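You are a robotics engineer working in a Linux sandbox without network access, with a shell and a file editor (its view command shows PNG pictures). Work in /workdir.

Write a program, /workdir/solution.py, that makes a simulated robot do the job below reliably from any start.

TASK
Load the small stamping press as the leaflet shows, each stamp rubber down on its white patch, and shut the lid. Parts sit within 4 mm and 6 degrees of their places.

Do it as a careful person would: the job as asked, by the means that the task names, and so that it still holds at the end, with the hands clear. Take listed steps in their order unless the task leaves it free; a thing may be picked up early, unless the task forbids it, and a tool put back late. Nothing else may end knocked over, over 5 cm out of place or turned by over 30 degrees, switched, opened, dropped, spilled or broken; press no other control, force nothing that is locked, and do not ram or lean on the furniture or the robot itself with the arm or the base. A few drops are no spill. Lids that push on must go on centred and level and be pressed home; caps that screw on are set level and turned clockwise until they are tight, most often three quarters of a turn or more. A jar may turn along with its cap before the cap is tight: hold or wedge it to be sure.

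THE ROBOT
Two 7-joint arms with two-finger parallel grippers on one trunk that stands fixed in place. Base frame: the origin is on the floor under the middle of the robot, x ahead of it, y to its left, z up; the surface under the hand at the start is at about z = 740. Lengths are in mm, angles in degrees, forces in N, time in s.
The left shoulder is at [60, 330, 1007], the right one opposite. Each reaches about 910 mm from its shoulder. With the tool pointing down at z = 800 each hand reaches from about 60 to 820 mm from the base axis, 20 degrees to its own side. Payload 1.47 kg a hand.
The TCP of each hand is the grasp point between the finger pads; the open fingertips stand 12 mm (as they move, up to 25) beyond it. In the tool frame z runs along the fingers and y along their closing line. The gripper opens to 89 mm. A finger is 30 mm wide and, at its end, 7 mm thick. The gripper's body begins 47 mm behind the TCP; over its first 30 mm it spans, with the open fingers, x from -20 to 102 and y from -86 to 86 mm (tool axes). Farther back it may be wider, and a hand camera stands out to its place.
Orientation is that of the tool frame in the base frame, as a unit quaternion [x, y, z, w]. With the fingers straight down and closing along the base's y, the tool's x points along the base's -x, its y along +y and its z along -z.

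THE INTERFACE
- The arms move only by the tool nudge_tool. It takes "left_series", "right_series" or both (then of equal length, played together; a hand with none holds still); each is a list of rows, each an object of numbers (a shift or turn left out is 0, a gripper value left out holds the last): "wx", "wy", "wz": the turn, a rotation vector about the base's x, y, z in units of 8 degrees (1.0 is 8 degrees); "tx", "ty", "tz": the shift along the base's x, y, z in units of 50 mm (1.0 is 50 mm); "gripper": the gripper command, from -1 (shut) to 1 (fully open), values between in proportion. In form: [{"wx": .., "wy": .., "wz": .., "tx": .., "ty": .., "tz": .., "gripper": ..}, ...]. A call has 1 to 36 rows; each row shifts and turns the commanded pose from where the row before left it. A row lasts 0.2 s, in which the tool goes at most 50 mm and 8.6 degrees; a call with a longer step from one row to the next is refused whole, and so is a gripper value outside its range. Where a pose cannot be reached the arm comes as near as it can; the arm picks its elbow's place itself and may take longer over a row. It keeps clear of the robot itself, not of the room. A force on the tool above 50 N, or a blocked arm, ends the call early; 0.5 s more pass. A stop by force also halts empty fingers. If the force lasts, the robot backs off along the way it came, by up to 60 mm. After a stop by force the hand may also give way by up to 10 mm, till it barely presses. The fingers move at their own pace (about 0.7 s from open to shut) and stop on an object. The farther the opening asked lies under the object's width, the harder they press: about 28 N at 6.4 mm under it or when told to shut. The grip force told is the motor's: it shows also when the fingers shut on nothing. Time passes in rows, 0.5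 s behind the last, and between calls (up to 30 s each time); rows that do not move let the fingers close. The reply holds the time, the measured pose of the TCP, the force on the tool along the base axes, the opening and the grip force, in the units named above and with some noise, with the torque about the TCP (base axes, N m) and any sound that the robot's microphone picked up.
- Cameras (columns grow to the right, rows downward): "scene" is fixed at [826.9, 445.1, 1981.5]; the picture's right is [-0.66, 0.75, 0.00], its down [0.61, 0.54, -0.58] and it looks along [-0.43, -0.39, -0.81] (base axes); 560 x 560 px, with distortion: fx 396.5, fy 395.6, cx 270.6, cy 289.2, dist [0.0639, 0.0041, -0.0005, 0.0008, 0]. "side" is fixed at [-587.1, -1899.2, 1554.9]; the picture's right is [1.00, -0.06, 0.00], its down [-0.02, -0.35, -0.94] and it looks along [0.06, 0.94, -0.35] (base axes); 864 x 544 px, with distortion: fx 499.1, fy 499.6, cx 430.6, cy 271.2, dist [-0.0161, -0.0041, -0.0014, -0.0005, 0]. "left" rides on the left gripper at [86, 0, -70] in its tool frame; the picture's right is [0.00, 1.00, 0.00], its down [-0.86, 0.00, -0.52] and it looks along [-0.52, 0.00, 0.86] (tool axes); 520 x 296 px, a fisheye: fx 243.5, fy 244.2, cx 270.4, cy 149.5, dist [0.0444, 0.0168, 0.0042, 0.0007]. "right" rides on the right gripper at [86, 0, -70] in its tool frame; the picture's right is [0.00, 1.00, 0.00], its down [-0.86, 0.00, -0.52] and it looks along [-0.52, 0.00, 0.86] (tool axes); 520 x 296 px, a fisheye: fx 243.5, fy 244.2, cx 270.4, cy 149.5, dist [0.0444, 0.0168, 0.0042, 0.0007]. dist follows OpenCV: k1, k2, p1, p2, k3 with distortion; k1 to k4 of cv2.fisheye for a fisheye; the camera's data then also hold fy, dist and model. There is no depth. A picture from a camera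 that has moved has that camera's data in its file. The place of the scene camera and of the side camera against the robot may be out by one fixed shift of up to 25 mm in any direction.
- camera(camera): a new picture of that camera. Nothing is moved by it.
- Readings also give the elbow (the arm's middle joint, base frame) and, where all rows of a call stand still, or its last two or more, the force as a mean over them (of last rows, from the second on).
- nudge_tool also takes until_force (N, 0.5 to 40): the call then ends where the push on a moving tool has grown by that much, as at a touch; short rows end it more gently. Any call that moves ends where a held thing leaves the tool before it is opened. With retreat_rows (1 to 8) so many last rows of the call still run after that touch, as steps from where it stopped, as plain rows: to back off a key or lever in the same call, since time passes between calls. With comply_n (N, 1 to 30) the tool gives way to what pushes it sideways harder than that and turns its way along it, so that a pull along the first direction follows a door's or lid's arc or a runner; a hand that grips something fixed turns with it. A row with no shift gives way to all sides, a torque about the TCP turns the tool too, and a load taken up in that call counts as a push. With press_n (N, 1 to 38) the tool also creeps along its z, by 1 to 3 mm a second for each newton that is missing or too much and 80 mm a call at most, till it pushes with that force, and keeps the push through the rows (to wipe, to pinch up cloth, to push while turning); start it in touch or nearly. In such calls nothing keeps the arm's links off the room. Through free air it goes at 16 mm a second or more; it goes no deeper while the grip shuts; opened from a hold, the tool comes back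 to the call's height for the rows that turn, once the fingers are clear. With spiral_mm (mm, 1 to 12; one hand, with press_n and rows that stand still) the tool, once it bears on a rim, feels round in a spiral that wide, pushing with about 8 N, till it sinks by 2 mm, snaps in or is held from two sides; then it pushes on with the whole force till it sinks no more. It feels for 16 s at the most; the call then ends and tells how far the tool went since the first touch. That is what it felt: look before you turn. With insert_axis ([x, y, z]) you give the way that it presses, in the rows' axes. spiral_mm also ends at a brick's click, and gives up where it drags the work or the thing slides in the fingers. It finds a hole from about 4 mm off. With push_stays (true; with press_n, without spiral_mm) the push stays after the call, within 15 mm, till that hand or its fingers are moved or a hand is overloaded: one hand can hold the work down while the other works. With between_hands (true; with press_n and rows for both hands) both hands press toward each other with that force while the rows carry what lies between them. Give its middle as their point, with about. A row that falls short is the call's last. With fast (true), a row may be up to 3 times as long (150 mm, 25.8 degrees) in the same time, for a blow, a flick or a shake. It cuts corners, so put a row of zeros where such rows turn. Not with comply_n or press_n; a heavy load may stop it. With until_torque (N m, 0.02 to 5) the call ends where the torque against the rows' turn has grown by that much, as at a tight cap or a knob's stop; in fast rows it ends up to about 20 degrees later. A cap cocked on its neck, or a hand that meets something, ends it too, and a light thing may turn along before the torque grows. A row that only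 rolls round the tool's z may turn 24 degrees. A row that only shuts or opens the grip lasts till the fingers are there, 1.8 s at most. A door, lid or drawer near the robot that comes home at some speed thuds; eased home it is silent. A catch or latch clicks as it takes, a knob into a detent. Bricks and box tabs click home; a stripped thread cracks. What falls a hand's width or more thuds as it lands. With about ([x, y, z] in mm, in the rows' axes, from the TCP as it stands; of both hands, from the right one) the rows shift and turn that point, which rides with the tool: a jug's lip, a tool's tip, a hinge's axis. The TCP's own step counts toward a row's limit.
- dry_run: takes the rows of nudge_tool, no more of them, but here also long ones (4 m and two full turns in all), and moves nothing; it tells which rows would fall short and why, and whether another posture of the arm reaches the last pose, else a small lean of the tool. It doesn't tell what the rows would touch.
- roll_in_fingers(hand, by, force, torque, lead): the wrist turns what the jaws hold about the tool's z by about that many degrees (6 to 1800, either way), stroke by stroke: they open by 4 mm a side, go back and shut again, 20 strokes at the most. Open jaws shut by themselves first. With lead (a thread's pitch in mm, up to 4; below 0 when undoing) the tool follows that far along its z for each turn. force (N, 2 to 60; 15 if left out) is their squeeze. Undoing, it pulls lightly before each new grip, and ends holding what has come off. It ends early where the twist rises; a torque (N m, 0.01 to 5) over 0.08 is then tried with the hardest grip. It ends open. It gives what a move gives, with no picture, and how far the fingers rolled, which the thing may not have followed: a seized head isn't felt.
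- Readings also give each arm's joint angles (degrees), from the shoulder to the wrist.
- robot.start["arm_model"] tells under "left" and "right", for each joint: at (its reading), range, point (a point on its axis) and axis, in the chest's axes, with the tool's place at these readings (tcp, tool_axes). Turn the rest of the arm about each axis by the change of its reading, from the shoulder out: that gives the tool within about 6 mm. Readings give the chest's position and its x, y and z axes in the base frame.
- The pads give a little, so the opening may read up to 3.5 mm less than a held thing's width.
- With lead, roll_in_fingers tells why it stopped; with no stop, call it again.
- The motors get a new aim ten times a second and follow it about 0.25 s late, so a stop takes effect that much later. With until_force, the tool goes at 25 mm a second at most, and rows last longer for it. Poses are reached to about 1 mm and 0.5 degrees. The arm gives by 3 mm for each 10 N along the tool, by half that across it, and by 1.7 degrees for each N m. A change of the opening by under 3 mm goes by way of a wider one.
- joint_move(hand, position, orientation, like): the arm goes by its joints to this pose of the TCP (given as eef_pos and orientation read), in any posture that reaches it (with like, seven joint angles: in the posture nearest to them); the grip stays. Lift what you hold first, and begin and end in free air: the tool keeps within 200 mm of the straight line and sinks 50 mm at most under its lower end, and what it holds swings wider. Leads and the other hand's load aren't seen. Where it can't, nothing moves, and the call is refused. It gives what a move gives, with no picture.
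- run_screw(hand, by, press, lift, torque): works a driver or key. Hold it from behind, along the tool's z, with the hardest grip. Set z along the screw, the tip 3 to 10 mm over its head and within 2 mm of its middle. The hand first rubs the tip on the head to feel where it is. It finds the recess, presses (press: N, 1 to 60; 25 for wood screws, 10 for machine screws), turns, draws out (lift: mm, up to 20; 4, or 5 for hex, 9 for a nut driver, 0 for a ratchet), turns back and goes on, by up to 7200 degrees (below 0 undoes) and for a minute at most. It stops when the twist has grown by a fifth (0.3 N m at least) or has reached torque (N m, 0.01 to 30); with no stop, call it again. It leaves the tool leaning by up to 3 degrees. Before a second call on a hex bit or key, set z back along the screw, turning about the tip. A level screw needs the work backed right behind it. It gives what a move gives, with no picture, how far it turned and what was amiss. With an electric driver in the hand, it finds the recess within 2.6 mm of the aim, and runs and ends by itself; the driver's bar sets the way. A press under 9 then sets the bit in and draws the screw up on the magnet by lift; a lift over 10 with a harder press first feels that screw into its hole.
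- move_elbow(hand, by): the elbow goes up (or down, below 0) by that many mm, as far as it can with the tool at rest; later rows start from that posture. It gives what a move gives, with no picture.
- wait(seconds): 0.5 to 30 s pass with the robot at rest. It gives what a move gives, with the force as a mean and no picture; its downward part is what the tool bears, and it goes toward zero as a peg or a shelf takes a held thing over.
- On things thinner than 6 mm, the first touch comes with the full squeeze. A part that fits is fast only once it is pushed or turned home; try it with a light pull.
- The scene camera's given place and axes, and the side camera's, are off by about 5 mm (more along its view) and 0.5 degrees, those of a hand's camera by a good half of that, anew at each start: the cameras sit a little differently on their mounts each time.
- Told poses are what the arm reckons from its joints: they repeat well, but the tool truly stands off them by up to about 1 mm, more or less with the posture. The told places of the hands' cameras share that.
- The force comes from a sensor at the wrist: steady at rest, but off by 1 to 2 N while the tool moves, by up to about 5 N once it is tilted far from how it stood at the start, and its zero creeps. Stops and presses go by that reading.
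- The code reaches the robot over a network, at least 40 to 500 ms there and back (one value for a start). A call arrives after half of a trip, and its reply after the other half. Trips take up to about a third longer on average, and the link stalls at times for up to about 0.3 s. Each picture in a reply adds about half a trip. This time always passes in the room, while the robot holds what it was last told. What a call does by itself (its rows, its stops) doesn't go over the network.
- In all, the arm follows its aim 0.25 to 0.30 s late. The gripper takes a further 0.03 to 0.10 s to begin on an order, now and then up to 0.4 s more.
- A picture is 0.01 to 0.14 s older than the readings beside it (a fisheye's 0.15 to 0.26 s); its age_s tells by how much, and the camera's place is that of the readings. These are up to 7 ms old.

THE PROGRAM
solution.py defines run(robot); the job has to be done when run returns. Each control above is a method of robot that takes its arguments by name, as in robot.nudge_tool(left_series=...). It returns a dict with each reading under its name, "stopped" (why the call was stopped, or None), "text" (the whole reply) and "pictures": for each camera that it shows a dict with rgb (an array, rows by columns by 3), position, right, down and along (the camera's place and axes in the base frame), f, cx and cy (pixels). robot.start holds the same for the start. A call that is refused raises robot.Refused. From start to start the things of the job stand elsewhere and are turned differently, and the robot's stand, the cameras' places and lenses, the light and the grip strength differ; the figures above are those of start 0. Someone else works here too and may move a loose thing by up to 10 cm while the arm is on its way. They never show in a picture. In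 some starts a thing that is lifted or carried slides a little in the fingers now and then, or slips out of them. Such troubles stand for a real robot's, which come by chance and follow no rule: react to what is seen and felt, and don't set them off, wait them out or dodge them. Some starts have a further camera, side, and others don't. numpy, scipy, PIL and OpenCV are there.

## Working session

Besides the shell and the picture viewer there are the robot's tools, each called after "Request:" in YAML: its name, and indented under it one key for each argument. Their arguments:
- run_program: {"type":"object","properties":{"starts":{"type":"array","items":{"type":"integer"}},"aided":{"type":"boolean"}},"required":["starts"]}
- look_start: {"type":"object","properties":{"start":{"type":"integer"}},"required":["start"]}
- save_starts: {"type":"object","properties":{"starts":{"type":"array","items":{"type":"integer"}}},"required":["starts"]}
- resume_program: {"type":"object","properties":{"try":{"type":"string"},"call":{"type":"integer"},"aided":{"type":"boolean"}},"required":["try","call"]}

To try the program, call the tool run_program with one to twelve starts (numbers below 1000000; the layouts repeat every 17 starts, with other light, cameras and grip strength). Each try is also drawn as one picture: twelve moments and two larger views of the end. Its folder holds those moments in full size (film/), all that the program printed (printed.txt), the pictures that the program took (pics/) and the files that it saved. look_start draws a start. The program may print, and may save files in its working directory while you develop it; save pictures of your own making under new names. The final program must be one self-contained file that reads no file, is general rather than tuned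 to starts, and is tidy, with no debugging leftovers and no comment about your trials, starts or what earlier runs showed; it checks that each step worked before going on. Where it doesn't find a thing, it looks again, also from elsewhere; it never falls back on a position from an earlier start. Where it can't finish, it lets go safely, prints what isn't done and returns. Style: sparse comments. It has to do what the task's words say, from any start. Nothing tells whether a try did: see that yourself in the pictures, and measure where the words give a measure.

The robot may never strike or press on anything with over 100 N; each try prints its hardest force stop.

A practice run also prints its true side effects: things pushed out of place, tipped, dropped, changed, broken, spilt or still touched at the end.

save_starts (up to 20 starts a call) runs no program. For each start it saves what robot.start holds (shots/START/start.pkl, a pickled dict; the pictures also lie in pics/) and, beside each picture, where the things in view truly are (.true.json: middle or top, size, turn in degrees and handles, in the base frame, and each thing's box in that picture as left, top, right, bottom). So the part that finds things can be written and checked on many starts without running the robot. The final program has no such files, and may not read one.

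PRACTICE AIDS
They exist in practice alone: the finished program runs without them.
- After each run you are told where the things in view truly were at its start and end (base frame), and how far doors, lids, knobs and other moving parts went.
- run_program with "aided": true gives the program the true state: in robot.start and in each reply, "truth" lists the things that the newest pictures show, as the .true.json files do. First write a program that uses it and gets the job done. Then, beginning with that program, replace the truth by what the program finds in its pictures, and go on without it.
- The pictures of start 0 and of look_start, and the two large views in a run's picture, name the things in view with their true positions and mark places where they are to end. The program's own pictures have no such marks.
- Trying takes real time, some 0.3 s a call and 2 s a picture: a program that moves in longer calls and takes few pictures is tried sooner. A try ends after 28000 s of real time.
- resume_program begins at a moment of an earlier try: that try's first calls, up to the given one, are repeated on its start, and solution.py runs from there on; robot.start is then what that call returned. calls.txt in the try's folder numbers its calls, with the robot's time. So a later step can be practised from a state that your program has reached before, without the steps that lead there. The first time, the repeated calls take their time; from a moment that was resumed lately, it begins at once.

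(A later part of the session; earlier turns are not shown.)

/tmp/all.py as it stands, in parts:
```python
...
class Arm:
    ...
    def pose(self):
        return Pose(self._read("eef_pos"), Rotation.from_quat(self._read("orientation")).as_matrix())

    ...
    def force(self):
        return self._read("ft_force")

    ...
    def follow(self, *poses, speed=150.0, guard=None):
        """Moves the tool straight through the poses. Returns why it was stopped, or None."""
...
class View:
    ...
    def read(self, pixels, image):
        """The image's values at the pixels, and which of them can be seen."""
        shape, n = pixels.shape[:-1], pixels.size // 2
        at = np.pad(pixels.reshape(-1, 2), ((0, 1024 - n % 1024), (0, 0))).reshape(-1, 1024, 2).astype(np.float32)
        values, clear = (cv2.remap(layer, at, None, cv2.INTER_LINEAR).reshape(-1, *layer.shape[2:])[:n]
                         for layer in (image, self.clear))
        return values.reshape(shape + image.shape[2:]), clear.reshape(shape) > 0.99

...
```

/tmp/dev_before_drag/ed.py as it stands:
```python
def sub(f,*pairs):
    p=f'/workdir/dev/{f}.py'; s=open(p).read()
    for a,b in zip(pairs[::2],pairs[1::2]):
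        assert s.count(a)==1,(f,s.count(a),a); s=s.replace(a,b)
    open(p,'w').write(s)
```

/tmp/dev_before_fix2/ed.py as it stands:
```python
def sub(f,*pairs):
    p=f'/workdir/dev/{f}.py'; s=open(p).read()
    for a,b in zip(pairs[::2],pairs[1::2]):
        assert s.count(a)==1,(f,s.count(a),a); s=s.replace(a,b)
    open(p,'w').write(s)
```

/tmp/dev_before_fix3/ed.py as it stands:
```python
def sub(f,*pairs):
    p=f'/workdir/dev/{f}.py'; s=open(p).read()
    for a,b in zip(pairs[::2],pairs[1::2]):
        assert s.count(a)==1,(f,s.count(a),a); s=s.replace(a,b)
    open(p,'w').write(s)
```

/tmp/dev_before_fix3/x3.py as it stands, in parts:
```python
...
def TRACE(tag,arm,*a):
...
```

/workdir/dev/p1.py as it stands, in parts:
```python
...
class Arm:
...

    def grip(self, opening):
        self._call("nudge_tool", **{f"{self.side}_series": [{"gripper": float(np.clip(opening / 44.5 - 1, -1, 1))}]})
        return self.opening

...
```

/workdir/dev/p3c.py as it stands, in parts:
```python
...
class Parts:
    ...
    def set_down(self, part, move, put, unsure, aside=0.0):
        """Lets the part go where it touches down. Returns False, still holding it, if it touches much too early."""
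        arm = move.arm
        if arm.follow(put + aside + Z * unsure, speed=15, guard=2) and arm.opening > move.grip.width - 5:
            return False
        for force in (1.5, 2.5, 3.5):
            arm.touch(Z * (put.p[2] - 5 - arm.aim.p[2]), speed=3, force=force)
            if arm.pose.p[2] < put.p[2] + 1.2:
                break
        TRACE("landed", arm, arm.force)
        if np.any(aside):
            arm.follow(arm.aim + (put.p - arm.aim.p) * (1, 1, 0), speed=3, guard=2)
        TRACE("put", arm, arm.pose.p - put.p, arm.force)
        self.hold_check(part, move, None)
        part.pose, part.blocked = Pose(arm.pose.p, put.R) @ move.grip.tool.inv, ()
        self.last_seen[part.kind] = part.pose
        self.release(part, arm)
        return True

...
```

```bash
cd /workdir && python3 - <<'E'
exec(open('dev/ed.py').read())
sub('p1','''    def grip(self, opening):
''','''    def bear_down(self, force):
        """Sinks in small steps until it presses that hard, and stays there."""
        calm = self.force[2]
        for _ in range(4):
            self.follow(self.aim + Z * -0.8, speed=10)
            if self.force[2] > calm + force:
                break

    def grip(self, opening):
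''')
sub('p3c','''speed=3, guard=2)
        TRACE("put"''','''speed=3, guard=2)
            TRACE("slid up", arm, arm.pose.p - put.p, arm.force)
            arm.bear_down(1.5)
        TRACE("put"''',
'''        """Lets the part go where it touches down. Returns False, still holding it, if it touches much too early."""''',
'''        """Lets the part go where it touches down; a magnet is pressed on first, or it may cling askew.
        Returns False, still holding the part, if it touches much too early."""''')
E
sh mk.sh dev/x3.py
```

```text
(no output)
```

Request:
run_program:
  starts: [269,270,271,272,273,274,275,276,277,278,279,280]
  aided: true

```text
start 269: the program ran to its end; ended at 491 s after 194 calls; force stops 0; side effects: none; picture: runs/072_start269/film.png
truly, at the start (base frame, mm): small stamping press middle [517.0, -57.0, 749.0], turned 106.0 degrees; daisy rubber stamp middle [695.0, 362.0, 752.0], turned 90.0 degrees; butterfly rubber stamp middle [695.0, 298.0, 752.0], turned 90.0 degrees; star rubber stamp middle [696.0, 234.0, 752.0], turned 90.0 degrees; leaf rubber stamp middle [628.0, 370.0, 752.0], turned 90.0 degrees; heart rubber stamp middle [627.0, 322.0, 752.0], turned 90.0 degrees; greeting rubber stamp middle [628.0, 248.0, 752.0], turned 90.0 degrees; teal magnet middle [432.0, 222.0, 744.0], turned 162.0 degrees; teal magnet middle [757.0, 316.0, 744.0], turned -126.0 degrees; teal magnet middle [552.0, 287.0, 752.0], turned -168.0 degrees; teal magnet middle [489.0, 284.0, 752.0], turned 50.0 degrees; lilac card panel middle [579.0, -277.0, 803.0], turned -90.0 degrees; magnetic grid sheet middle [578.0, -317.0, 820.0], turned -90.0 degrees; thick foam pad middle [578.0, -357.0, 820.0], turned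 90.0 degrees; stamp board middle [610.0, 300.0, 744.0], turned -90.0 degrees; small press lid middle [464.0, 125.0, 760.0], turned to 178.0 degrees (shut 0.0, open 178.0)
truly, at the end (base frame, mm): small stamping press middle [517.0, -57.0, 749.0], turned 106.0 degrees; daisy rubber stamp middle [695.0, 362.0, 752.0], turned 90.0 degrees; butterfly rubber stamp middle [695.0, 298.0, 752.0], turned 90.0 degrees; star rubber stamp middle [696.0, 234.0, 752.0], turned 90.0 degrees; leaf rubber stamp middle [628.0, 370.0, 752.0], turned 90.0 degrees; heart rubber stamp middle [627.0, 322.0, 752.0], turned 90.0 degrees; greeting rubber stamp middle [628.0, 248.0, 752.0], turned 90.0 degrees; teal magnet middle [432.0, 222.0, 744.0], turned 162.0 degrees; teal magnet middle [757.0, 316.0, 744.0], turned -126.0 degrees; teal magnet middle [552.0, 287.0, 752.0], turned -168.0 degrees; teal magnet middle [489.0, 284.0, 752.0], turned 50.0 degrees; lilac card panel middle [538.0, -73.0, 750.0], turned 106.0 degrees; magnetic grid sheet middle [517.0, -61.0, 749.0], turned 106.0 degrees; thick foam pad middle [518.0, -59.0, 746.0], turned 106.0 degrees; small press lid middle [464.0, 125.0, 760.0], turned to 178.0 degrees (shut 0.0, open 178.0); sheet holder middle [578.0, -317.0, 756.0], turned -90.0 degrees
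truly, parts that move: small press lid turns from 0 (shut) to 178 (open) degrees: 178 at the start, 178 to 178 on the way, 178 at the end
Not done: card, magnets, stamps, shutting the lid (the card's print is not to be seen in the press).
fo1.4 gr1.2 li2.4 te345.7/y56 te291.9/y56 te251.5/y-34 te258.8/y-34 st325.6/y164 bu418.1/y179 da504.3/y164 gr303.7/y164 le475.9/y144 he397.2/y164 lid[178.0]

start 270: the program ran to its end; ended at 1529 s after 874 calls; force stops 0; side effects: none; picture: runs/072_start270/film.png
truly, at the start (base frame, mm): small stamping press middle [562.0, -157.0, 749.0], turned 82.0 degrees; daisy rubber stamp middle [695.0, 262.0, 752.0], turned 90.0 degrees; butterfly rubber stamp middle [695.0, 198.0, 752.0], turned 90.0 degrees; star rubber stamp middle [696.0, 134.0, 752.0], turned 90.0 degrees; leaf rubber stamp middle [628.0, 270.0, 752.0], turned 90.0 degrees; heart rubber stamp middle [627.0, 222.0, 752.0], turned 90.0 degrees; greeting rubber stamp middle [628.0, 148.0, 752.0], turned 90.0 degrees; teal magnet middle [801.0, 213.0, 744.0], turned -4.0 degrees; teal magnet middle [538.0, 250.0, 752.0], turned -36.0 degrees; teal magnet middle [698.0, 320.0, 749.0], turned -60.0 degrees; teal magnet middle [467.0, 241.0, 746.0], turned -100.0 degrees; lilac card panel middle [596.0, -393.0, 803.0], turned -81.0 degrees; magnetic grid sheet middle [602.0, -433.0, 820.0], turned -81.0 degrees; thick foam pad middle [608.0, -472.0, 820.0], turned 99.0 degrees; sheet holder middle [602.0, -433.0, 756.0], turned -81.0 degrees; small press lid middle [589.0, 31.0, 760.0], turned to 178.0 degrees (shut 0.0, open 178.0)
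truly, at the end (base frame, mm): small stamping press middle [560.0, -158.0, 749.0], turned 82.0 degrees; daisy rubber stamp middle [695.0, 262.0, 752.0], turned 90.0 degrees; butterfly rubber stamp middle [695.0, 198.0, 752.0], turned 90.0 degrees; star rubber stamp middle [696.0, 134.0, 752.0], turned 90.0 degrees; leaf rubber stamp middle [628.0, 270.0, 752.0], turned 90.0 degrees; heart rubber stamp middle [627.0, 222.0, 752.0], turned 90.0 degrees; greeting rubber stamp middle [628.0, 148.0, 752.0], turned 90.0 degrees; teal magnet middle [541.0, -112.0, 753.0], turned -8.0 degrees; teal magnet middle [488.0, -148.0, 753.0], turned -98.0 degrees; teal magnet middle [483.0, -197.0, 753.0], turned -98.0 degrees; teal magnet middle [630.0, -122.0, 753.0], turned 172.0 degrees; lilac card panel middle [574.0, -181.0, 750.0], turned 82.0 degrees; magnetic grid sheet middle [560.0, -162.0, 749.0], turned 82.0 degrees; thick foam pad middle [560.0, -162.0, 746.0], turned 82.0 degrees; small press lid middle [586.0, 30.0, 760.0], turned to 178.0 degrees (shut 0.0, open 178.0); sheet holder middle [602.0, -433.0, 756.0], turned -81.0 degrees
truly, parts that move: small press lid turns from 0 (shut) to 178 (open) degrees: 178 at the start, 178 to 178 on the way, 178 at the end
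Not done: magnets, stamps, shutting the lid (a magnet cannot be brought to its place).
fo0.7 gr0.7 li1.2 te2.6 te8.0 te2.6 te3.8 st309.1/y-172 bu383.4/y-157 da488.4/y-172 gr335.3/y-172 le490.5/y168 he408.3/y-172 lid[178.0] 724miss 964miss 1016miss 1071miss 1124miss 1172miss 1219miss 1272miss 1326miss 1379miss 1431miss 1478miss

start 271: the program ran to its end; ended at 1284 s after 769 calls; force stops 0; side effects: none; picture: runs/072_start271/film.png
truly, at the start (base frame, mm): small stamping press middle [448.0, -65.0, 749.0], turned 74.0 degrees; daisy rubber stamp middle [695.0, 312.0, 752.0], turned 90.0 degrees; butterfly rubber stamp middle [695.0, 248.0, 752.0], turned 90.0 degrees; star rubber stamp middle [696.0, 184.0, 752.0], turned 90.0 degrees; leaf rubber stamp middle [628.0, 320.0, 752.0], turned 90.0 degrees; heart rubber stamp middle [627.0, 272.0, 752.0], turned 90.0 degrees; greeting rubber stamp middle [628.0, 198.0, 752.0], turned 90.0 degrees; teal magnet middle [594.0, 246.0, 752.0], turned -94.0 degrees; teal magnet middle [645.0, -36.0, 744.0], turned -112.0 degrees; teal magnet middle [539.0, 395.0, 744.0], turned -12.0 degrees; teal magnet middle [637.0, 137.0, 749.0], turned -156.0 degrees; lilac card panel middle [620.0, -346.0, 803.0], turned -95.0 degrees; magnetic grid sheet middle [617.0, -386.0, 820.0], turned -95.0 degrees; thick foam pad middle [613.0, -426.0, 820.0], turned 85.0 degrees; small press lid middle [499.0, 117.0, 760.0], turned to 178.0 degrees (shut 0.0, open 178.0); stamp board middle [610.0, 250.0, 744.0], turned -90.0 degrees
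truly, at the end (base frame, mm): small stamping press middle [448.0, -65.0, 749.0], turned 74.0 degrees; daisy rubber stamp middle [412.0, -101.0, 754.0], turned -105.0 degrees; butterfly rubber stamp middle [415.0, -47.0, 754.0], turned -120.0 degrees; star rubber stamp middle [463.0, -58.0, 754.0], turned -105.0 degrees; leaf rubber stamp middle [467.0, -128.0, 754.0], turned -84.0 degrees; heart rubber stamp middle [475.0, -96.0, 754.0], turned -105.0 degrees; greeting rubber stamp middle [516.0, -104.0, 754.0], turned -106.0 degrees; teal magnet middle [368.0, -91.0, 753.0], turned -105.0 degrees; teal magnet middle [432.0, -17.0, 753.0], turned 165.0 degrees; teal magnet middle [383.0, -39.0, 753.0], turned 75.0 degrees; teal magnet middle [519.0, -41.0, 753.0], turned 165.0 degrees; lilac card panel middle [459.0, -90.0, 750.0], turned 74.0 degrees; magnetic grid sheet middle [446.0, -68.0, 749.0], turned 74.0 degrees; thick foam pad middle [446.0, -69.0, 746.0], turned 74.0 degrees; small press lid middle [446.0, -69.0, 761.0], turned to -0.2 degrees (shut 0.0, open 178.0); stamp board middle [610.0, 251.0, 744.0], turned -90.0 degrees
truly, parts that move: small press lid turns from 0 (shut) to 178 (open) degrees: 178 at the start, -0.2 to 178 on the way, -0.2 at the end
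The press is loaded and shut.
fo1.2 gr1.1 li0.8 te1.6 te0.7 te1.4 te1.2 st1.0 bu1.0 da1.2 gr0.5 le1.7 he0.4 lid[-0.2]

start 272: the program ran to its end; ended at 1192 s after 740 calls; force stops 0; side effects: none; picture: runs/072_start272/film.png
truly, at the start (base frame, mm): small stamping press middle [484.0, 15.0, 749.0], turned 122.0 degrees; daisy rubber stamp middle [695.0, 362.0, 752.0], turned 90.0 degrees; butterfly rubber stamp middle [695.0, 298.0, 752.0], turned 90.0 degrees; star rubber stamp middle [697.0, 234.0, 752.0], turned 90.0 degrees; leaf rubber stamp middle [628.0, 370.0, 752.0], turned 90.0 degrees; heart rubber stamp middle [628.0, 322.0, 752.0], turned 90.0 degrees; greeting rubber stamp middle [628.0, 248.0, 752.0], turned 90.0 degrees; teal magnet middle [599.0, 461.0, 744.0], turned -16.0 degrees; teal magnet middle [710.0, 146.0, 744.0], turned -157.0 degrees; teal magnet middle [531.0, 409.0, 751.0], turned 55.0 degrees; teal magnet middle [775.0, 287.0, 744.0], turned -21.0 degrees; lilac card panel middle [618.0, -277.0, 803.0], turned -98.0 degrees; magnetic grid sheet middle [613.0, -316.0, 820.0], turned -98.0 degrees; thick foam pad middle [608.0, -356.0, 820.0], turned 82.0 degrees; stamp board middle [610.0, 300.0, 744.0], turned -90.0 degrees; small press lid middle [384.0, 176.0, 760.0], turned to 178.0 degrees (shut 0.0, open 178.0)
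truly, at the end (base frame, mm): small stamping press middle [484.0, 15.0, 749.0], turned 122.0 degrees; daisy rubber stamp middle [486.0, -33.0, 754.0], turned -58.0 degrees; butterfly rubber stamp middle [448.0, 4.0, 754.0], turned -73.0 degrees; star rubber stamp middle [488.0, 31.0, 754.0], turned -57.0 degrees; leaf rubber stamp middle [541.0, -15.0, 754.0], turned -38.0 degrees; heart rubber stamp middle [524.0, 13.0, 754.0], turned -58.0 degrees; greeting rubber stamp middle [558.0, 39.0, 754.0], turned -58.0 degrees; teal magnet middle [516.0, 84.0, 753.0], turned 32.0 degrees; teal magnet middle [449.0, -61.0, 753.0], turned -58.0 degrees; teal magnet middle [439.0, 37.0, 753.0], turned 32.0 degrees; teal magnet middle [421.0, -15.0, 753.0], turned -58.0 degrees; lilac card panel middle [510.0, 6.0, 750.0], turned 122.0 degrees; magnetic grid sheet middle [486.0, 12.0, 749.0], turned 122.0 degrees; thick foam pad middle [487.0, 12.0, 746.0], turned 122.0 degrees; small press lid middle [486.0, 11.0, 761.0], turned to -0.2 degrees (shut 0.0, open 178.0); stamp board middle [610.0, 300.0, 744.0], turned -90.0 degrees
truly, parts that move: small press lid turns from 0 (shut) to 178 (open) degrees: 178 at the start, -0.2 to 178 on the way, -0.2 at the end
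The press is loaded and shut.
fo1.2 gr0.2 li0.7 te1.6 te0.5 te1.0 te0.7 st2.0 bu2.0 da1.7 gr1.1 le1.7 he1.4 lid[-0.2] 408slid 607lost 610miss 675miss

start 273: the program ran to its end; ended at 912 s after 581 calls; force stops 0; side effects: none; picture: runs/072_start273/film.png
truly, at the start (base frame, mm): small stamping press middle [651.0, 10.0, 749.0], turned 151.0 degrees; daisy rubber stamp middle [745.0, 362.0, 752.0], turned 90.0 degrees; butterfly rubber stamp middle [745.0, 298.0, 752.0], turned 90.0 degrees; star rubber stamp middle [746.0, 234.0, 752.0], turned 90.0 degrees; leaf rubber stamp middle [678.0, 370.0, 752.0], turned 90.0 degrees; heart rubber stamp middle [677.0, 322.0, 752.0], turned 90.0 degrees; greeting rubber stamp middle [678.0, 248.0, 752.0], turned 90.0 degrees; teal magnet middle [695.0, 438.0, 744.0], turned -176.0 degrees; teal magnet middle [804.0, 289.0, 744.0], turned 93.0 degrees; teal magnet middle [511.0, 318.0, 744.0], turned 170.0 degrees; teal magnet middle [562.0, 440.0, 744.0], turned -29.0 degrees; lilac card panel middle [636.0, -300.0, 803.0], turned -86.0 degrees; magnetic grid sheet middle [639.0, -340.0, 820.0], turned -86.0 degrees; thick foam pad middle [642.0, -380.0, 820.0], turned 94.0 degrees; small press lid middle [486.0, 103.0, 760.0], turned to 178.0 degrees (shut 0.0, open 178.0); sheet holder middle [639.0, -340.0, 756.0], turned -86.0 degrees
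truly, at the end (base frame, mm): small stamping press middle [652.0, 10.0, 749.0], turned 151.0 degrees; daisy rubber stamp middle [678.0, -31.0, 754.0], turned -29.0 degrees; butterfly rubber stamp middle [627.0, -18.0, 754.0], turned -44.0 degrees; star rubber stamp middle [649.0, 26.0, 754.0], turned -28.0 degrees; leaf rubber stamp middle [717.0, 12.0, 754.0], turned -9.0 degrees; heart rubber stamp middle [688.0, 29.0, 754.0], turned -28.0 degrees; greeting rubber stamp middle [704.0, 68.0, 754.0], turned -29.0 degrees; teal magnet middle [602.0, 6.0, 753.0], turned -118.0 degrees; teal magnet middle [646.0, 85.0, 753.0], turned 61.0 degrees; teal magnet middle [659.0, -73.0, 753.0], turned 151.0 degrees; teal magnet middle [610.0, -46.0, 753.0], turned -28.0 degrees; lilac card panel middle [679.0, 15.0, 750.0], turned 151.0 degrees; magnetic grid sheet middle [655.0, 8.0, 749.0], turned 151.0 degrees; thick foam pad middle [654.0, 8.0, 746.0], turned 151.0 degrees; small press lid middle [656.0, 8.0, 761.0], turned to -0.2 degrees (shut 0.0, open 178.0); press leaflet middle [905.0, 15.0, 873.0], turned -90.0 degrees
truly, parts that move: small press lid turns from 0 (shut) to 178 (open) degrees: 178 at the start, -0.2 to 178 on the way, -0.2 at the end
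The press is loaded and shut.
fo1.1 gr0.3 li0.6 te0.8 te1.8 te1.0 te0.8 st0.8 bu0.7 da1.5 gr2.4 le1.1 he0.4 lid[-0.2]

start 274: the program ran to its end; ended at 1471 s after 760 calls; force stops 0; side effects: none; picture: runs/072_start274/film.png
truly, at the start (base frame, mm): small stamping press middle [616.0, -41.0, 749.0], turned 89.0 degrees; daisy rubber stamp middle [695.0, 362.0, 752.0], turned 90.0 degrees; butterfly rubber stamp middle [695.0, 298.0, 752.0], turned 90.0 degrees; star rubber stamp middle [696.0, 234.0, 752.0], turned 90.0 degrees; leaf rubber stamp middle [628.0, 370.0, 752.0], turned 90.0 degrees; heart rubber stamp middle [627.0, 322.0, 752.0], turned 90.0 degrees; greeting rubber stamp middle [628.0, 248.0, 752.0], turned 90.0 degrees; teal magnet middle [712.0, 426.0, 744.0], turned -147.0 degrees; teal magnet middle [764.0, 394.0, 744.0], turned 95.0 degrees; teal magnet middle [779.0, 452.0, 744.0], turned -35.0 degrees; teal magnet middle [459.0, 56.0, 744.0], turned 54.0 degrees; lilac card panel middle [601.0, -278.0, 803.0], turned -108.0 degrees; magnetic grid sheet middle [589.0, -317.0, 820.0], turned -108.0 degrees; thick foam pad middle [577.0, -355.0, 820.0], turned 72.0 degrees; sheet holder middle [589.0, -317.0, 756.0], turned -108.0 degrees; small press lid middle [619.0, 148.0, 760.0], turned to 178.0 degrees (shut 0.0, open 178.0)
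truly, at the end (base frame, mm): small stamping press middle [616.0, -41.0, 749.0], turned 89.0 degrees; daisy rubber stamp middle [591.0, -84.0, 754.0], turned -90.0 degrees; butterfly rubber stamp middle [579.0, -32.0, 754.0], turned -106.0 degrees; star rubber stamp middle [630.0, -31.0, 754.0], turned -91.0 degrees; leaf rubber stamp middle [648.0, -99.0, 754.0], turned -71.0 degrees; heart rubber stamp middle [650.0, -64.0, 754.0], turned -91.0 degrees; greeting rubber stamp middle [692.0, -60.0, 754.0], turned -90.0 degrees; teal magnet middle [546.0, -88.0, 753.0], turned -91.0 degrees; teal magnet middle [547.0, -33.0, 753.0], turned 89.0 degrees; teal magnet middle [590.0, 1.0, 753.0], turned -1.0 degrees; teal magnet middle [680.0, -1.0, 753.0], turned -1.0 degrees; lilac card panel middle [633.0, -63.0, 750.0], turned 89.0 degrees; magnetic grid sheet middle [615.0, -45.0, 749.0], turned 89.0 degrees; thick foam pad middle [616.0, -45.0, 746.0], turned 89.0 degrees; small press lid middle [616.0, -46.0, 761.0], turned to -0.2 degrees (shut 0.0, open 178.0); press leaflet middle [850.0, 46.0, 873.0], turned -90.0 degrees
truly, parts that move: small press lid turns from 0 (shut) to 178 (open) degrees: 178 at the start, -0.2 to 178 on the way, -0.2 at the end
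The press is loaded and shut.
fo0.5 gr1.1 li0.8 te0.6 te0.5 te0.6 te0.9 st1.2 bu0.7 da0.3 gr1.3 le1.5 he0.3 lid[-0.2] 468miss 703miss

start 275: the program ran to its end; ended at 1186 s after 647 calls; force stops 0; side effects: none; picture: runs/072_start275/film.png
truly, at the start (base frame, mm): small stamping press middle [501.0, -25.0, 749.0], turned 129.0 degrees; daisy rubber stamp middle [695.0, 362.0, 752.0], turned 90.0 degrees; butterfly rubber stamp middle [695.0, 298.0, 752.0], turned 90.0 degrees; star rubber stamp middle [696.0, 234.0, 752.0], turned 90.0 degrees; leaf rubber stamp middle [628.0, 370.0, 752.0], turned 90.0 degrees; heart rubber stamp middle [627.0, 322.0, 752.0], turned 90.0 degrees; greeting rubber stamp middle [628.0, 248.0, 752.0], turned 90.0 degrees; teal magnet middle [472.0, 434.0, 744.0], turned 150.0 degrees; teal magnet middle [580.0, 421.0, 744.0], turned -23.0 degrees; teal magnet middle [698.0, 107.0, 744.0], turned -117.0 degrees; teal magnet middle [438.0, 375.0, 744.0], turned -105.0 degrees; lilac card panel middle [581.0, -286.0, 803.0], turned -93.0 degrees; magnetic grid sheet middle [579.0, -326.0, 820.0], turned -93.0 degrees; thick foam pad middle [577.0, -366.0, 820.0], turned 87.0 degrees; sheet holder middle [579.0, -326.0, 756.0], turned -93.0 degrees; small press lid middle [382.0, 122.0, 760.0], turned to 178.0 degrees (shut 0.0, open 178.0)
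truly, at the end (base frame, mm): small stamping press middle [501.0, -25.0, 749.0], turned 129.0 degrees; daisy rubber stamp middle [510.0, -74.0, 754.0], turned -50.0 degrees; butterfly rubber stamp middle [467.0, -43.0, 754.0], turned -65.0 degrees; star rubber stamp middle [504.0, -10.0, 754.0], turned -50.0 degrees; leaf rubber stamp middle [563.0, -47.0, 754.0], turned -30.0 degrees; heart rubber stamp middle [542.0, -21.0, 754.0], turned -50.0 degrees; greeting rubber stamp middle [572.0, 8.0, 754.0], turned -51.0 degrees; teal magnet middle [477.0, -105.0, 753.0], turned 130.0 degrees; teal magnet middle [454.0, -10.0, 753.0], turned 39.0 degrees; teal magnet middle [524.0, 47.0, 753.0], turned -141.0 degrees; teal magnet middle [443.0, -63.0, 753.0], turned -51.0 degrees; lilac card panel middle [529.0, -30.0, 750.0], turned 129.0 degrees; magnetic grid sheet middle [503.0, -28.0, 749.0], turned 129.0 degrees; thick foam pad middle [503.0, -28.0, 746.0], turned 129.0 degrees; small press lid middle [504.0, -29.0, 761.0], turned to -0.2 degrees (shut 0.0, open 178.0); sheet holder middle [579.0, -326.0, 756.0], turned -93.0 degrees
truly, parts that move: small press lid turns from 0 (shut) to 178 (open) degrees: 178 at the start, -0.2 to 178 on the way, -0.2 at the end
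The press is loaded and shut.
fo0.3 gr0.3 li0.6 te0.4 te0.7 te0.5 te0.3 st1.1 bu0.8 da0.8 gr0.6 le0.9 he0.4 lid[-0.2] 572miss 692miss

start 276: the program ran to its end; ended at 1466 s after 912 calls; force stops 0; side effects: none; picture: runs/072_start276/film.png
truly, at the start (base frame, mm): small stamping press middle [579.0, -95.0, 749.0], turned 160.0 degrees; daisy rubber stamp middle [745.0, 262.0, 752.0], turned 90.0 degrees; butterfly rubber stamp middle [745.0, 198.0, 752.0], turned 90.0 degrees; star rubber stamp middle [746.0, 134.0, 752.0], turned 90.0 degrees; leaf rubber stamp middle [678.0, 270.0, 752.0], turned 90.0 degrees; heart rubber stamp middle [677.0, 222.0, 752.0], turned 90.0 degrees; greeting rubber stamp middle [678.0, 148.0, 752.0], turned 90.0 degrees; teal magnet middle [490.0, 216.0, 744.0], turned -36.0 degrees; teal magnet middle [818.0, 175.0, 744.0], turned -98.0 degrees; teal magnet middle [596.0, 347.0, 744.0], turned -79.0 degrees; teal magnet middle [520.0, 339.0, 744.0], turned -15.0 degrees; lilac card panel middle [698.0, -392.0, 803.0], turned -96.0 degrees; magnetic grid sheet middle [693.0, -432.0, 820.0], turned -96.0 degrees; thick foam pad middle [689.0, -472.0, 820.0], turned 84.0 degrees; stamp board middle [660.0, 200.0, 744.0], turned -90.0 degrees; sheet holder middle [693.0, -432.0, 756.0], turned -96.0 degrees
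truly, at the end (base frame, mm): small stamping press middle [579.0, -93.0, 749.0], turned 161.0 degrees; daisy rubber stamp middle [610.0, -130.0, 754.0], turned -20.0 degrees; butterfly rubber stamp middle [558.0, -126.0, 754.0], turned -35.0 degrees; star rubber stamp middle [573.0, -79.0, 754.0], turned -20.0 degrees; leaf rubber stamp middle [643.0, -80.0, 754.0], turned 1.0 degrees; heart rubber stamp middle [612.0, -67.0, 754.0], turned -19.0 degrees; greeting rubber stamp middle [621.0, -27.0, 754.0], turned -19.0 degrees; teal magnet middle [548.0, -158.0, 753.0], turned -19.0 degrees; teal magnet middle [529.0, -105.0, 753.0], turned -110.0 degrees; teal magnet middle [559.0, -19.0, 753.0], turned -109.0 degrees; teal magnet middle [601.0, -175.0, 753.0], turned -19.0 degrees; lilac card panel middle [604.0, -83.0, 750.0], turned 161.0 degrees; magnetic grid sheet middle [583.0, -94.0, 749.0], turned 161.0 degrees; thick foam pad middle [583.0, -94.0, 746.0], turned 161.0 degrees; small press lid middle [583.0, -95.0, 761.0], turned to -0.2 degrees (shut 0.0, open 178.0); press leaflet middle [911.0, -90.0, 873.0], turned -88.0 degrees
truly, parts that move: small press lid turns from 0 (shut) to 178 (open) degrees: 178 at the start, -0.3 to 178 on the way, -0.2 at the end
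The press is loaded and shut.
fo0.7 gr0.7 li1.2 te1.6 te2.7 te2.1 te1.4 st1.5 bu1.6 da2.2 gr0.9 le1.1 he1.1 lid[-0.2] 314slid 431lost 434miss

start 277: the program ran to its end; ended at 1372 s after 782 calls; force stops 0; side effects: none; picture: runs/072_start277/film.png
truly, at the start (base frame, mm): small stamping press middle [678.0, -73.0, 749.0], turned -90.0 degrees; daisy rubber stamp middle [745.0, 262.0, 752.0], turned 90.0 degrees; butterfly rubber stamp middle [745.0, 198.0, 752.0], turned 90.0 degrees; star rubber stamp middle [746.0, 134.0, 752.0], turned 90.0 degrees; leaf rubber stamp middle [678.0, 270.0, 752.0], turned 90.0 degrees; heart rubber stamp middle [677.0, 222.0, 752.0], turned 90.0 degrees; greeting rubber stamp middle [678.0, 148.0, 752.0], turned 90.0 degrees; teal magnet middle [707.0, 355.0, 744.0], turned -148.0 degrees; teal magnet middle [523.0, 306.0, 744.0], turned -122.0 degrees; teal magnet middle [800.0, 170.0, 746.0], turned -96.0 degrees; teal magnet middle [552.0, 90.0, 751.0], turned 95.0 degrees; lilac card panel middle [639.0, -412.0, 803.0], turned -78.0 degrees; magnetic grid sheet middle [648.0, -451.0, 820.0], turned -78.0 degrees; thick foam pad middle [657.0, -490.0, 820.0], turned 102.0 degrees; stamp board middle [660.0, 200.0, 744.0], turned -90.0 degrees
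truly, at the end (base frame, mm): small stamping press middle [675.0, -72.0, 749.0], turned -90.0 degrees; daisy rubber stamp middle [700.0, -29.0, 754.0], turned 90.0 degrees; butterfly rubber stamp middle [710.0, -83.0, 754.0], turned 76.0 degrees; star rubber stamp middle [662.0, -82.0, 754.0], turned 89.0 degrees; leaf rubber stamp middle [641.0, -16.0, 754.0], turned 109.0 degrees; heart rubber stamp middle [640.0, -49.0, 754.0], turned 90.0 degrees; greeting rubber stamp middle [599.0, -54.0, 754.0], turned 89.0 degrees; teal magnet middle [745.0, -26.0, 753.0], turned 90.0 degrees; teal magnet middle [744.0, -82.0, 753.0], turned 90.0 degrees; teal magnet middle [612.0, -115.0, 753.0], turned 0.0 degrees; teal magnet middle [701.0, -115.0, 753.0], turned 180.0 degrees; lilac card panel middle [657.0, -51.0, 750.0], turned -90.0 degrees; magnetic grid sheet middle [675.0, -69.0, 749.0], turned -90.0 degrees; thick foam pad middle [676.0, -68.0, 746.0], turned -90.0 degrees; small press lid middle [675.0, -67.0, 761.0], turned to -0.2 degrees (shut 0.0, open 178.0); press leaflet middle [905.0, -85.0, 873.0], turned -90.0 degrees
truly, parts that move: small press lid turns from 0 (shut) to 178 (open) degrees: 178 at the start, -0.4 to 178 on the way, -0.2 at the end; brown carton left bottom flap turns from 90 (shut) to 0 (open) degrees: 0 at the start, 0 to 0 on the way, 0 at the end
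The press is loaded and shut.
fo1.1 gr0.5 li0.6 te1.6 te2.3 te1.7 te1.7 st0.4 bu3.8 da0.6 gr1.6 le0.9 he1.0 lid[-0.2] 442miss 567miss

start 278: the program ran to its end; ended at 1352 s after 858 calls; force stops 0; side effects: none; picture: runs/072_start278/film.png
truly, at the start (base frame, mm): small stamping press middle [550.0, -2.0, 749.0], turned 92.0 degrees; daisy rubber stamp middle [745.0, 412.0, 752.0], turned 90.0 degrees; butterfly rubber stamp middle [745.0, 348.0, 752.0], turned 90.0 degrees; star rubber stamp middle [746.0, 284.0, 752.0], turned 90.0 degrees; leaf rubber stamp middle [678.0, 420.0, 752.0], turned 90.0 degrees; heart rubber stamp middle [677.0, 372.0, 752.0], turned 90.0 degrees; greeting rubber stamp middle [678.0, 298.0, 752.0], turned 90.0 degrees; teal magnet middle [619.0, 321.0, 752.0], turned -139.0 degrees; teal magnet middle [681.0, 517.0, 744.0], turned -50.0 degrees; teal magnet middle [581.0, 487.0, 744.0], turned 111.0 degrees; teal magnet middle [699.0, 100.0, 744.0], turned 105.0 degrees; lilac card panel middle [611.0, -245.0, 803.0], turned -67.0 degrees; magnetic grid sheet middle [627.0, -282.0, 820.0], turned -67.0 degrees; thick foam pad middle [642.0, -319.0, 820.0], turned 113.0 degrees; small press lid middle [544.0, 188.0, 760.0], turned to 178.0 degrees (shut 0.0, open 178.0); sheet holder middle [627.0, -282.0, 756.0], turned -67.0 degrees
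truly, at the end (base frame, mm): small stamping press middle [551.0, -2.0, 749.0], turned 91.0 degrees; daisy rubber stamp middle [528.0, -43.0, 754.0], turned -89.0 degrees; butterfly rubber stamp middle [514.0, 5.0, 754.0], turned -102.0 degrees; star rubber stamp middle [563.0, 10.0, 754.0], turned -88.0 degrees; leaf rubber stamp middle [585.0, -55.0, 754.0], turned -68.0 degrees; heart rubber stamp middle [585.0, -21.0, 754.0], turned -89.0 degrees; greeting rubber stamp middle [627.0, -19.0, 754.0], turned -89.0 degrees; teal magnet middle [481.0, 4.0, 753.0], turned -88.0 degrees; teal magnet middle [613.0, 42.0, 753.0], turned 0.0 degrees; teal magnet middle [522.0, 43.0, 753.0], turned -179.0 degrees; teal magnet middle [480.0, -49.0, 753.0], turned 91.0 degrees; lilac card panel middle [569.0, -22.0, 750.0], turned 91.0 degrees; magnetic grid sheet middle [550.0, -5.0, 749.0], turned 91.0 degrees; thick foam pad middle [552.0, -5.0, 746.0], turned 91.0 degrees; small press lid middle [551.0, -7.0, 761.0], turned to -0.2 degrees (shut 0.0, open 178.0); sheet holder middle [627.0, -282.0, 756.0], turned -67.0 degrees
truly, parts that move: small press lid turns from 0 (shut) to 178 (open) degrees: 178 at the start, -0.2 to 178 on the way, -0.2 at the end
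The press is loaded and shut.
fo1.1 gr1.2 li1.3 te2.9 te1.2 te4.1 te1.9 st2.2 bu0.7/y2 da2.7 gr1.6 le3.4 he3.1 lid[-0.2]

start 279: the program ran to its end; ended at 1065 s after 664 calls; force stops 0; side effects: none; picture: runs/072_start279/film.png
truly, at the start (base frame, mm): small stamping press middle [608.0, -35.0, 749.0], turned 171.0 degrees; daisy rubber stamp middle [695.0, 412.0, 752.0], turned 90.0 degrees; butterfly rubber stamp middle [695.0, 348.0, 752.0], turned 90.0 degrees; star rubber stamp middle [696.0, 284.0, 752.0], turned 90.0 degrees; leaf rubber stamp middle [628.0, 420.0, 752.0], turned 90.0 degrees; heart rubber stamp middle [627.0, 372.0, 752.0], turned 90.0 degrees; greeting rubber stamp middle [628.0, 298.0, 752.0], turned 90.0 degrees; teal magnet middle [525.0, 260.0, 752.0], turned -170.0 degrees; teal magnet middle [384.0, 363.0, 744.0], turned -1.0 degrees; teal magnet middle [450.0, 225.0, 744.0], turned 91.0 degrees; teal magnet middle [452.0, 85.0, 744.0], turned 56.0 degrees; lilac card panel middle [598.0, -253.0, 803.0], turned -77.0 degrees; magnetic grid sheet middle [607.0, -292.0, 820.0], turned -77.0 degrees; thick foam pad middle [615.0, -331.0, 820.0], turned 103.0 degrees; stamp board middle [610.0, 350.0, 744.0], turned -90.0 degrees; small press lid middle [421.0, -5.0, 760.0], turned to 178.0 degrees (shut 0.0, open 178.0)
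truly, at the end (base frame, mm): small stamping press middle [609.0, -34.0, 749.0], turned 172.0 degrees; daisy rubber stamp middle [648.0, -64.0, 754.0], turned -8.0 degrees; butterfly rubber stamp middle [595.0, -69.0, 754.0], turned -22.0 degrees; star rubber stamp middle [601.0, -21.0, 754.0], turned -8.0 degrees; leaf rubber stamp middle [670.0, -8.0, 754.0], turned 13.0 degrees; heart rubber stamp middle [636.0, -4.0, 754.0], turned -8.0 degrees; greeting rubber stamp middle [638.0, 38.0, 754.0], turned -8.0 degrees; teal magnet middle [591.0, -101.0, 753.0], turned 172.0 degrees; teal magnet middle [645.0, -109.0, 753.0], turned -8.0 degrees; teal magnet middle [563.0, -57.0, 753.0], turned 82.0 degrees; teal magnet middle [577.0, 34.0, 753.0], turned 82.0 degrees; lilac card panel middle [633.0, -19.0, 750.0], turned 172.0 degrees; magnetic grid sheet middle [612.0, -35.0, 749.0], turned 172.0 degrees; thick foam pad middle [611.0, -35.0, 746.0], turned 172.0 degrees; small press lid middle [613.0, -35.0, 761.0], turned to -0.2 degrees (shut 0.0, open 178.0); press leaflet middle [860.0, 79.0, 873.0], turned -89.0 degrees
truly, parts that move: small press lid turns from 0 (shut) to 178 (open) degrees: 178 at the start, -0.2 to 178 on the way, -0.2 at the end
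The press is loaded and shut.
fo1.6 gr0.7 li0.3 te1.4 te1.0 te2.4 te0.5 st1.1 bu1.3 da0.6 gr1.2 le0.5 he0.9 lid[-0.2]

start 280: the program ran to its end; ended at 976 s after 595 calls; force stops 0; side effects: none; picture: runs/072_start280/film.png
truly, at the start (base frame, mm): small stamping press middle [524.0, -30.0, 749.0], turned 114.0 degrees; daisy rubber stamp middle [695.0, 362.0, 752.0], turned 90.0 degrees; butterfly rubber stamp middle [695.0, 298.0, 752.0], turned 90.0 degrees; star rubber stamp middle [696.0, 234.0, 752.0], turned 90.0 degrees; leaf rubber stamp middle [628.0, 370.0, 752.0], turned 90.0 degrees; heart rubber stamp middle [627.0, 322.0, 752.0], turned 90.0 degrees; greeting rubber stamp middle [628.0, 248.0, 752.0], turned 90.0 degrees; teal magnet middle [761.0, 440.0, 744.0], turned 138.0 degrees; teal magnet middle [723.0, 46.0, 744.0], turned -56.0 degrees; teal magnet middle [721.0, 110.0, 744.0], turned 83.0 degrees; teal magnet middle [678.0, 143.0, 744.0], turned 109.0 degrees; lilac card panel middle [578.0, -309.0, 803.0], turned -95.0 degrees; magnetic grid sheet middle [574.0, -349.0, 820.0], turned -95.0 degrees; thick foam pad middle [570.0, -389.0, 820.0], turned 85.0 degrees; sheet holder middle [574.0, -349.0, 756.0], turned -95.0 degrees; small press lid middle [446.0, 143.0, 760.0], turned to 178.0 degrees (shut 0.0, open 178.0)
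truly, at the end (base frame, mm): small stamping press middle [524.0, -30.0, 749.0], turned 114.0 degrees; daisy rubber stamp middle [521.0, -80.0, 754.0], turned -66.0 degrees; butterfly rubber stamp middle [487.0, -38.0, 754.0], turned -81.0 degrees; star rubber stamp middle [532.0, -16.0, 754.0], turned -65.0 degrees; leaf rubber stamp middle [579.0, -68.0, 754.0], turned -45.0 degrees; heart rubber stamp middle [565.0, -37.0, 754.0], turned -65.0 degrees; greeting rubber stamp middle [601.0, -16.0, 754.0], turned -66.0 degrees; teal magnet middle [564.0, 33.0, 753.0], turned -156.0 degrees; teal magnet middle [482.0, -3.0, 753.0], turned 25.0 degrees; teal magnet middle [481.0, -102.0, 753.0], turned 114.0 degrees; teal magnet middle [458.0, -53.0, 753.0], turned 115.0 degrees; lilac card panel middle [549.0, -42.0, 750.0], turned 114.0 degrees; magnetic grid sheet middle [525.0, -34.0, 749.0], turned 114.0 degrees; thick foam pad middle [525.0, -33.0, 746.0], turned 114.0 degrees; small press lid middle [526.0, -34.0, 761.0], turned to -0.2 degrees (shut 0.0, open 178.0); press leaflet middle [855.0, 15.0, 873.0], turned -90.0 degrees
truly, parts that move: small press lid turns from 0 (shut) to 178 (open) degrees: 178 at the start, -0.2 to 178 on the way, -0.2 at the end
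The press is loaded and shut.
fo0.5 gr0.9 li0.3 te0.5 te1.4 te0.5 te0.9 st0.5 bu0.4 da1.5 gr0.6 le0.9 he1.0 lid[-0.2]
```

```bash
cd /workdir; wc -l dev/p*.py; cat runs/072_start269/trace.txt | tail -40; ls runs/072_start269 runs/072_start269/pics | head -80
```

```text
   465 dev/p1.py
   279 dev/p2.py
    43 dev/p2a.py
   217 dev/p2c.py
    59 dev/p2d.py
   144 dev/p2e.py
   403 dev/p3.py
   118 dev/p3b.py
   476 dev/p3c.py
  2204 total
119 hover  r o4.0 |thick  hand[-0.1  1.1 73.1] y84 t51
130 side 12.6  r o4.0 |thick  [ -8.9  -6.9 817. ] y-7 t51
133 pushed -0.15  r o4.0
133 pushed -0.15  r o4.0
133 pushed -0.15  r o4.0
136 floor 0.07  r o4.0 |thick  [ -9.8   0.7 802. ] y0 t50
153 ladder 16.4  r o49.9 |thick  [ -2.5   0.7 766. ] y0 t16
156 ladder  r o49.9 |thick  [  0.3  -0.1 746. ] y0 t0
165 track False 0.99 0.78 0.16  r o88.9
176 feel [0. 0.] -0.74  r o0.0
199 pinch None  r o1.5
204 out  r o1.5 |magnet hand[-0.6 -1.  72.5] y-86 t89
211 track False 0.98 0.68 -0.09  r o1.5
211 hover  r o1.5 |magnet hand[ 0.5  1.4 72. ] y84 t51
222 side 13.0  r o1.5 |magnet [ -7.6  -6.2 817. ] y-7 t51
225 pushed -0.28  r o1.5
225 pushed -0.28  r o1.5
225 pushed -0.28  r o1.5
228 floor 1.4  r o1.5 |magnet [ -7.6   1.1 805. ] y1 t50
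239 ladder 2.2  r o49.9 |magnet [ -2.5   0.7 764. ] y0 t12 |thick  [  1.3  -0.4 746. ] y0 t0
242 ladder  r o49.9 |magnet [ -0.3   1.1 749. ] y0 t0
251 track False 0.96 0.48 0.18  r o88.9
262 feel [0. 0.] -1.0  r o0.0
283 pinch None  r o1.1
287 out  r o1.1 |lilac  hand[-0.3 -0.4 52.6] y-90 t90
293 track False 0.99 0.44 -0.13  r o1.1
293 hover  r o1.1 |lilac  hand[-0.2  0.3 53.2] y84 t51
307 side 11.4  r o1.1 |lilac  [-16.4 -22.4 804. ] y-6 t51
309 pushed -0.25  r o1.1
309 pushed -0.25  r o1.1
309 pushed -0.25  r o1.1
312 floor 2.8  r o1.1 |lilac  [-16.7 -16.1 793. ] y1 t50
328 ladder 19.7  r o50.4 |lilac  [-17.7 -15.8 758. ] y0 t8
332 ladder  r o50.4 |lilac  [-17.7 -15.8 750. ] y0 t0
341 track False 0.96 0.43 0.12  r o88.9
373 track False 0.98 0.04 -0.12  r o88.9
405 track False 0.99 0.54 0.03  r o88.9
436 track False 0.92 0.90 -0.08  r o88.9
466 track False 0.96 0.94 0.08  r o88.9
END fo1.4 gr1.2 li2.4 te345.7/y56 te291.9/y56 te251.5/y-34 te258.8/y-34 st325.6/y164 bu418.1/y179 da504.3/y164 gr303.7/y164 le475.9/y144 he397.2/y164 lid[178.0]
runs/072_start269:
calls.txt
film
film.png
log.pkl
pics
printed.txt
solution.py
trace.txt

runs/072_start269/pics:
000_left.json
000_left.png
000_right.json
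000_right.png
000_scene.json
000_scene.png
000_side.json
000_side.png
001_left.json
001_left.png
002_right.json
002_right.png
007_right.json
007_right.png
010_right.json
010_right.png
014_right.json
014_right.png
019_left.json
019_left.png
023_left.json
023_left.png
027_left.json
027_left.png
032_left.json
032_left.png
037_left.json
037_left.png
042_left.json
042_left.png
049_right.json
049_right.png
054_right.json
054_right.png
057_right.json
057_right.png
061_right.json
061_right.png
065_right.json
065_right.png
069_right.json
069_right.png
072_right.json
072_right.png
076_right.json
076_right.png
093_right.json
093_right.png
115_right.json
115_right.png
125_right.json
125_right.png
129_right.json
129_right.png
132_right.json
132_right.png
147_right.json
147_right.png
167_right.json
167_right.png
177_right.json
177_right.png
180_right.json
180_right.png
183_right.json
183_right.png
194_right.json
194_right.png
217_right.json
```

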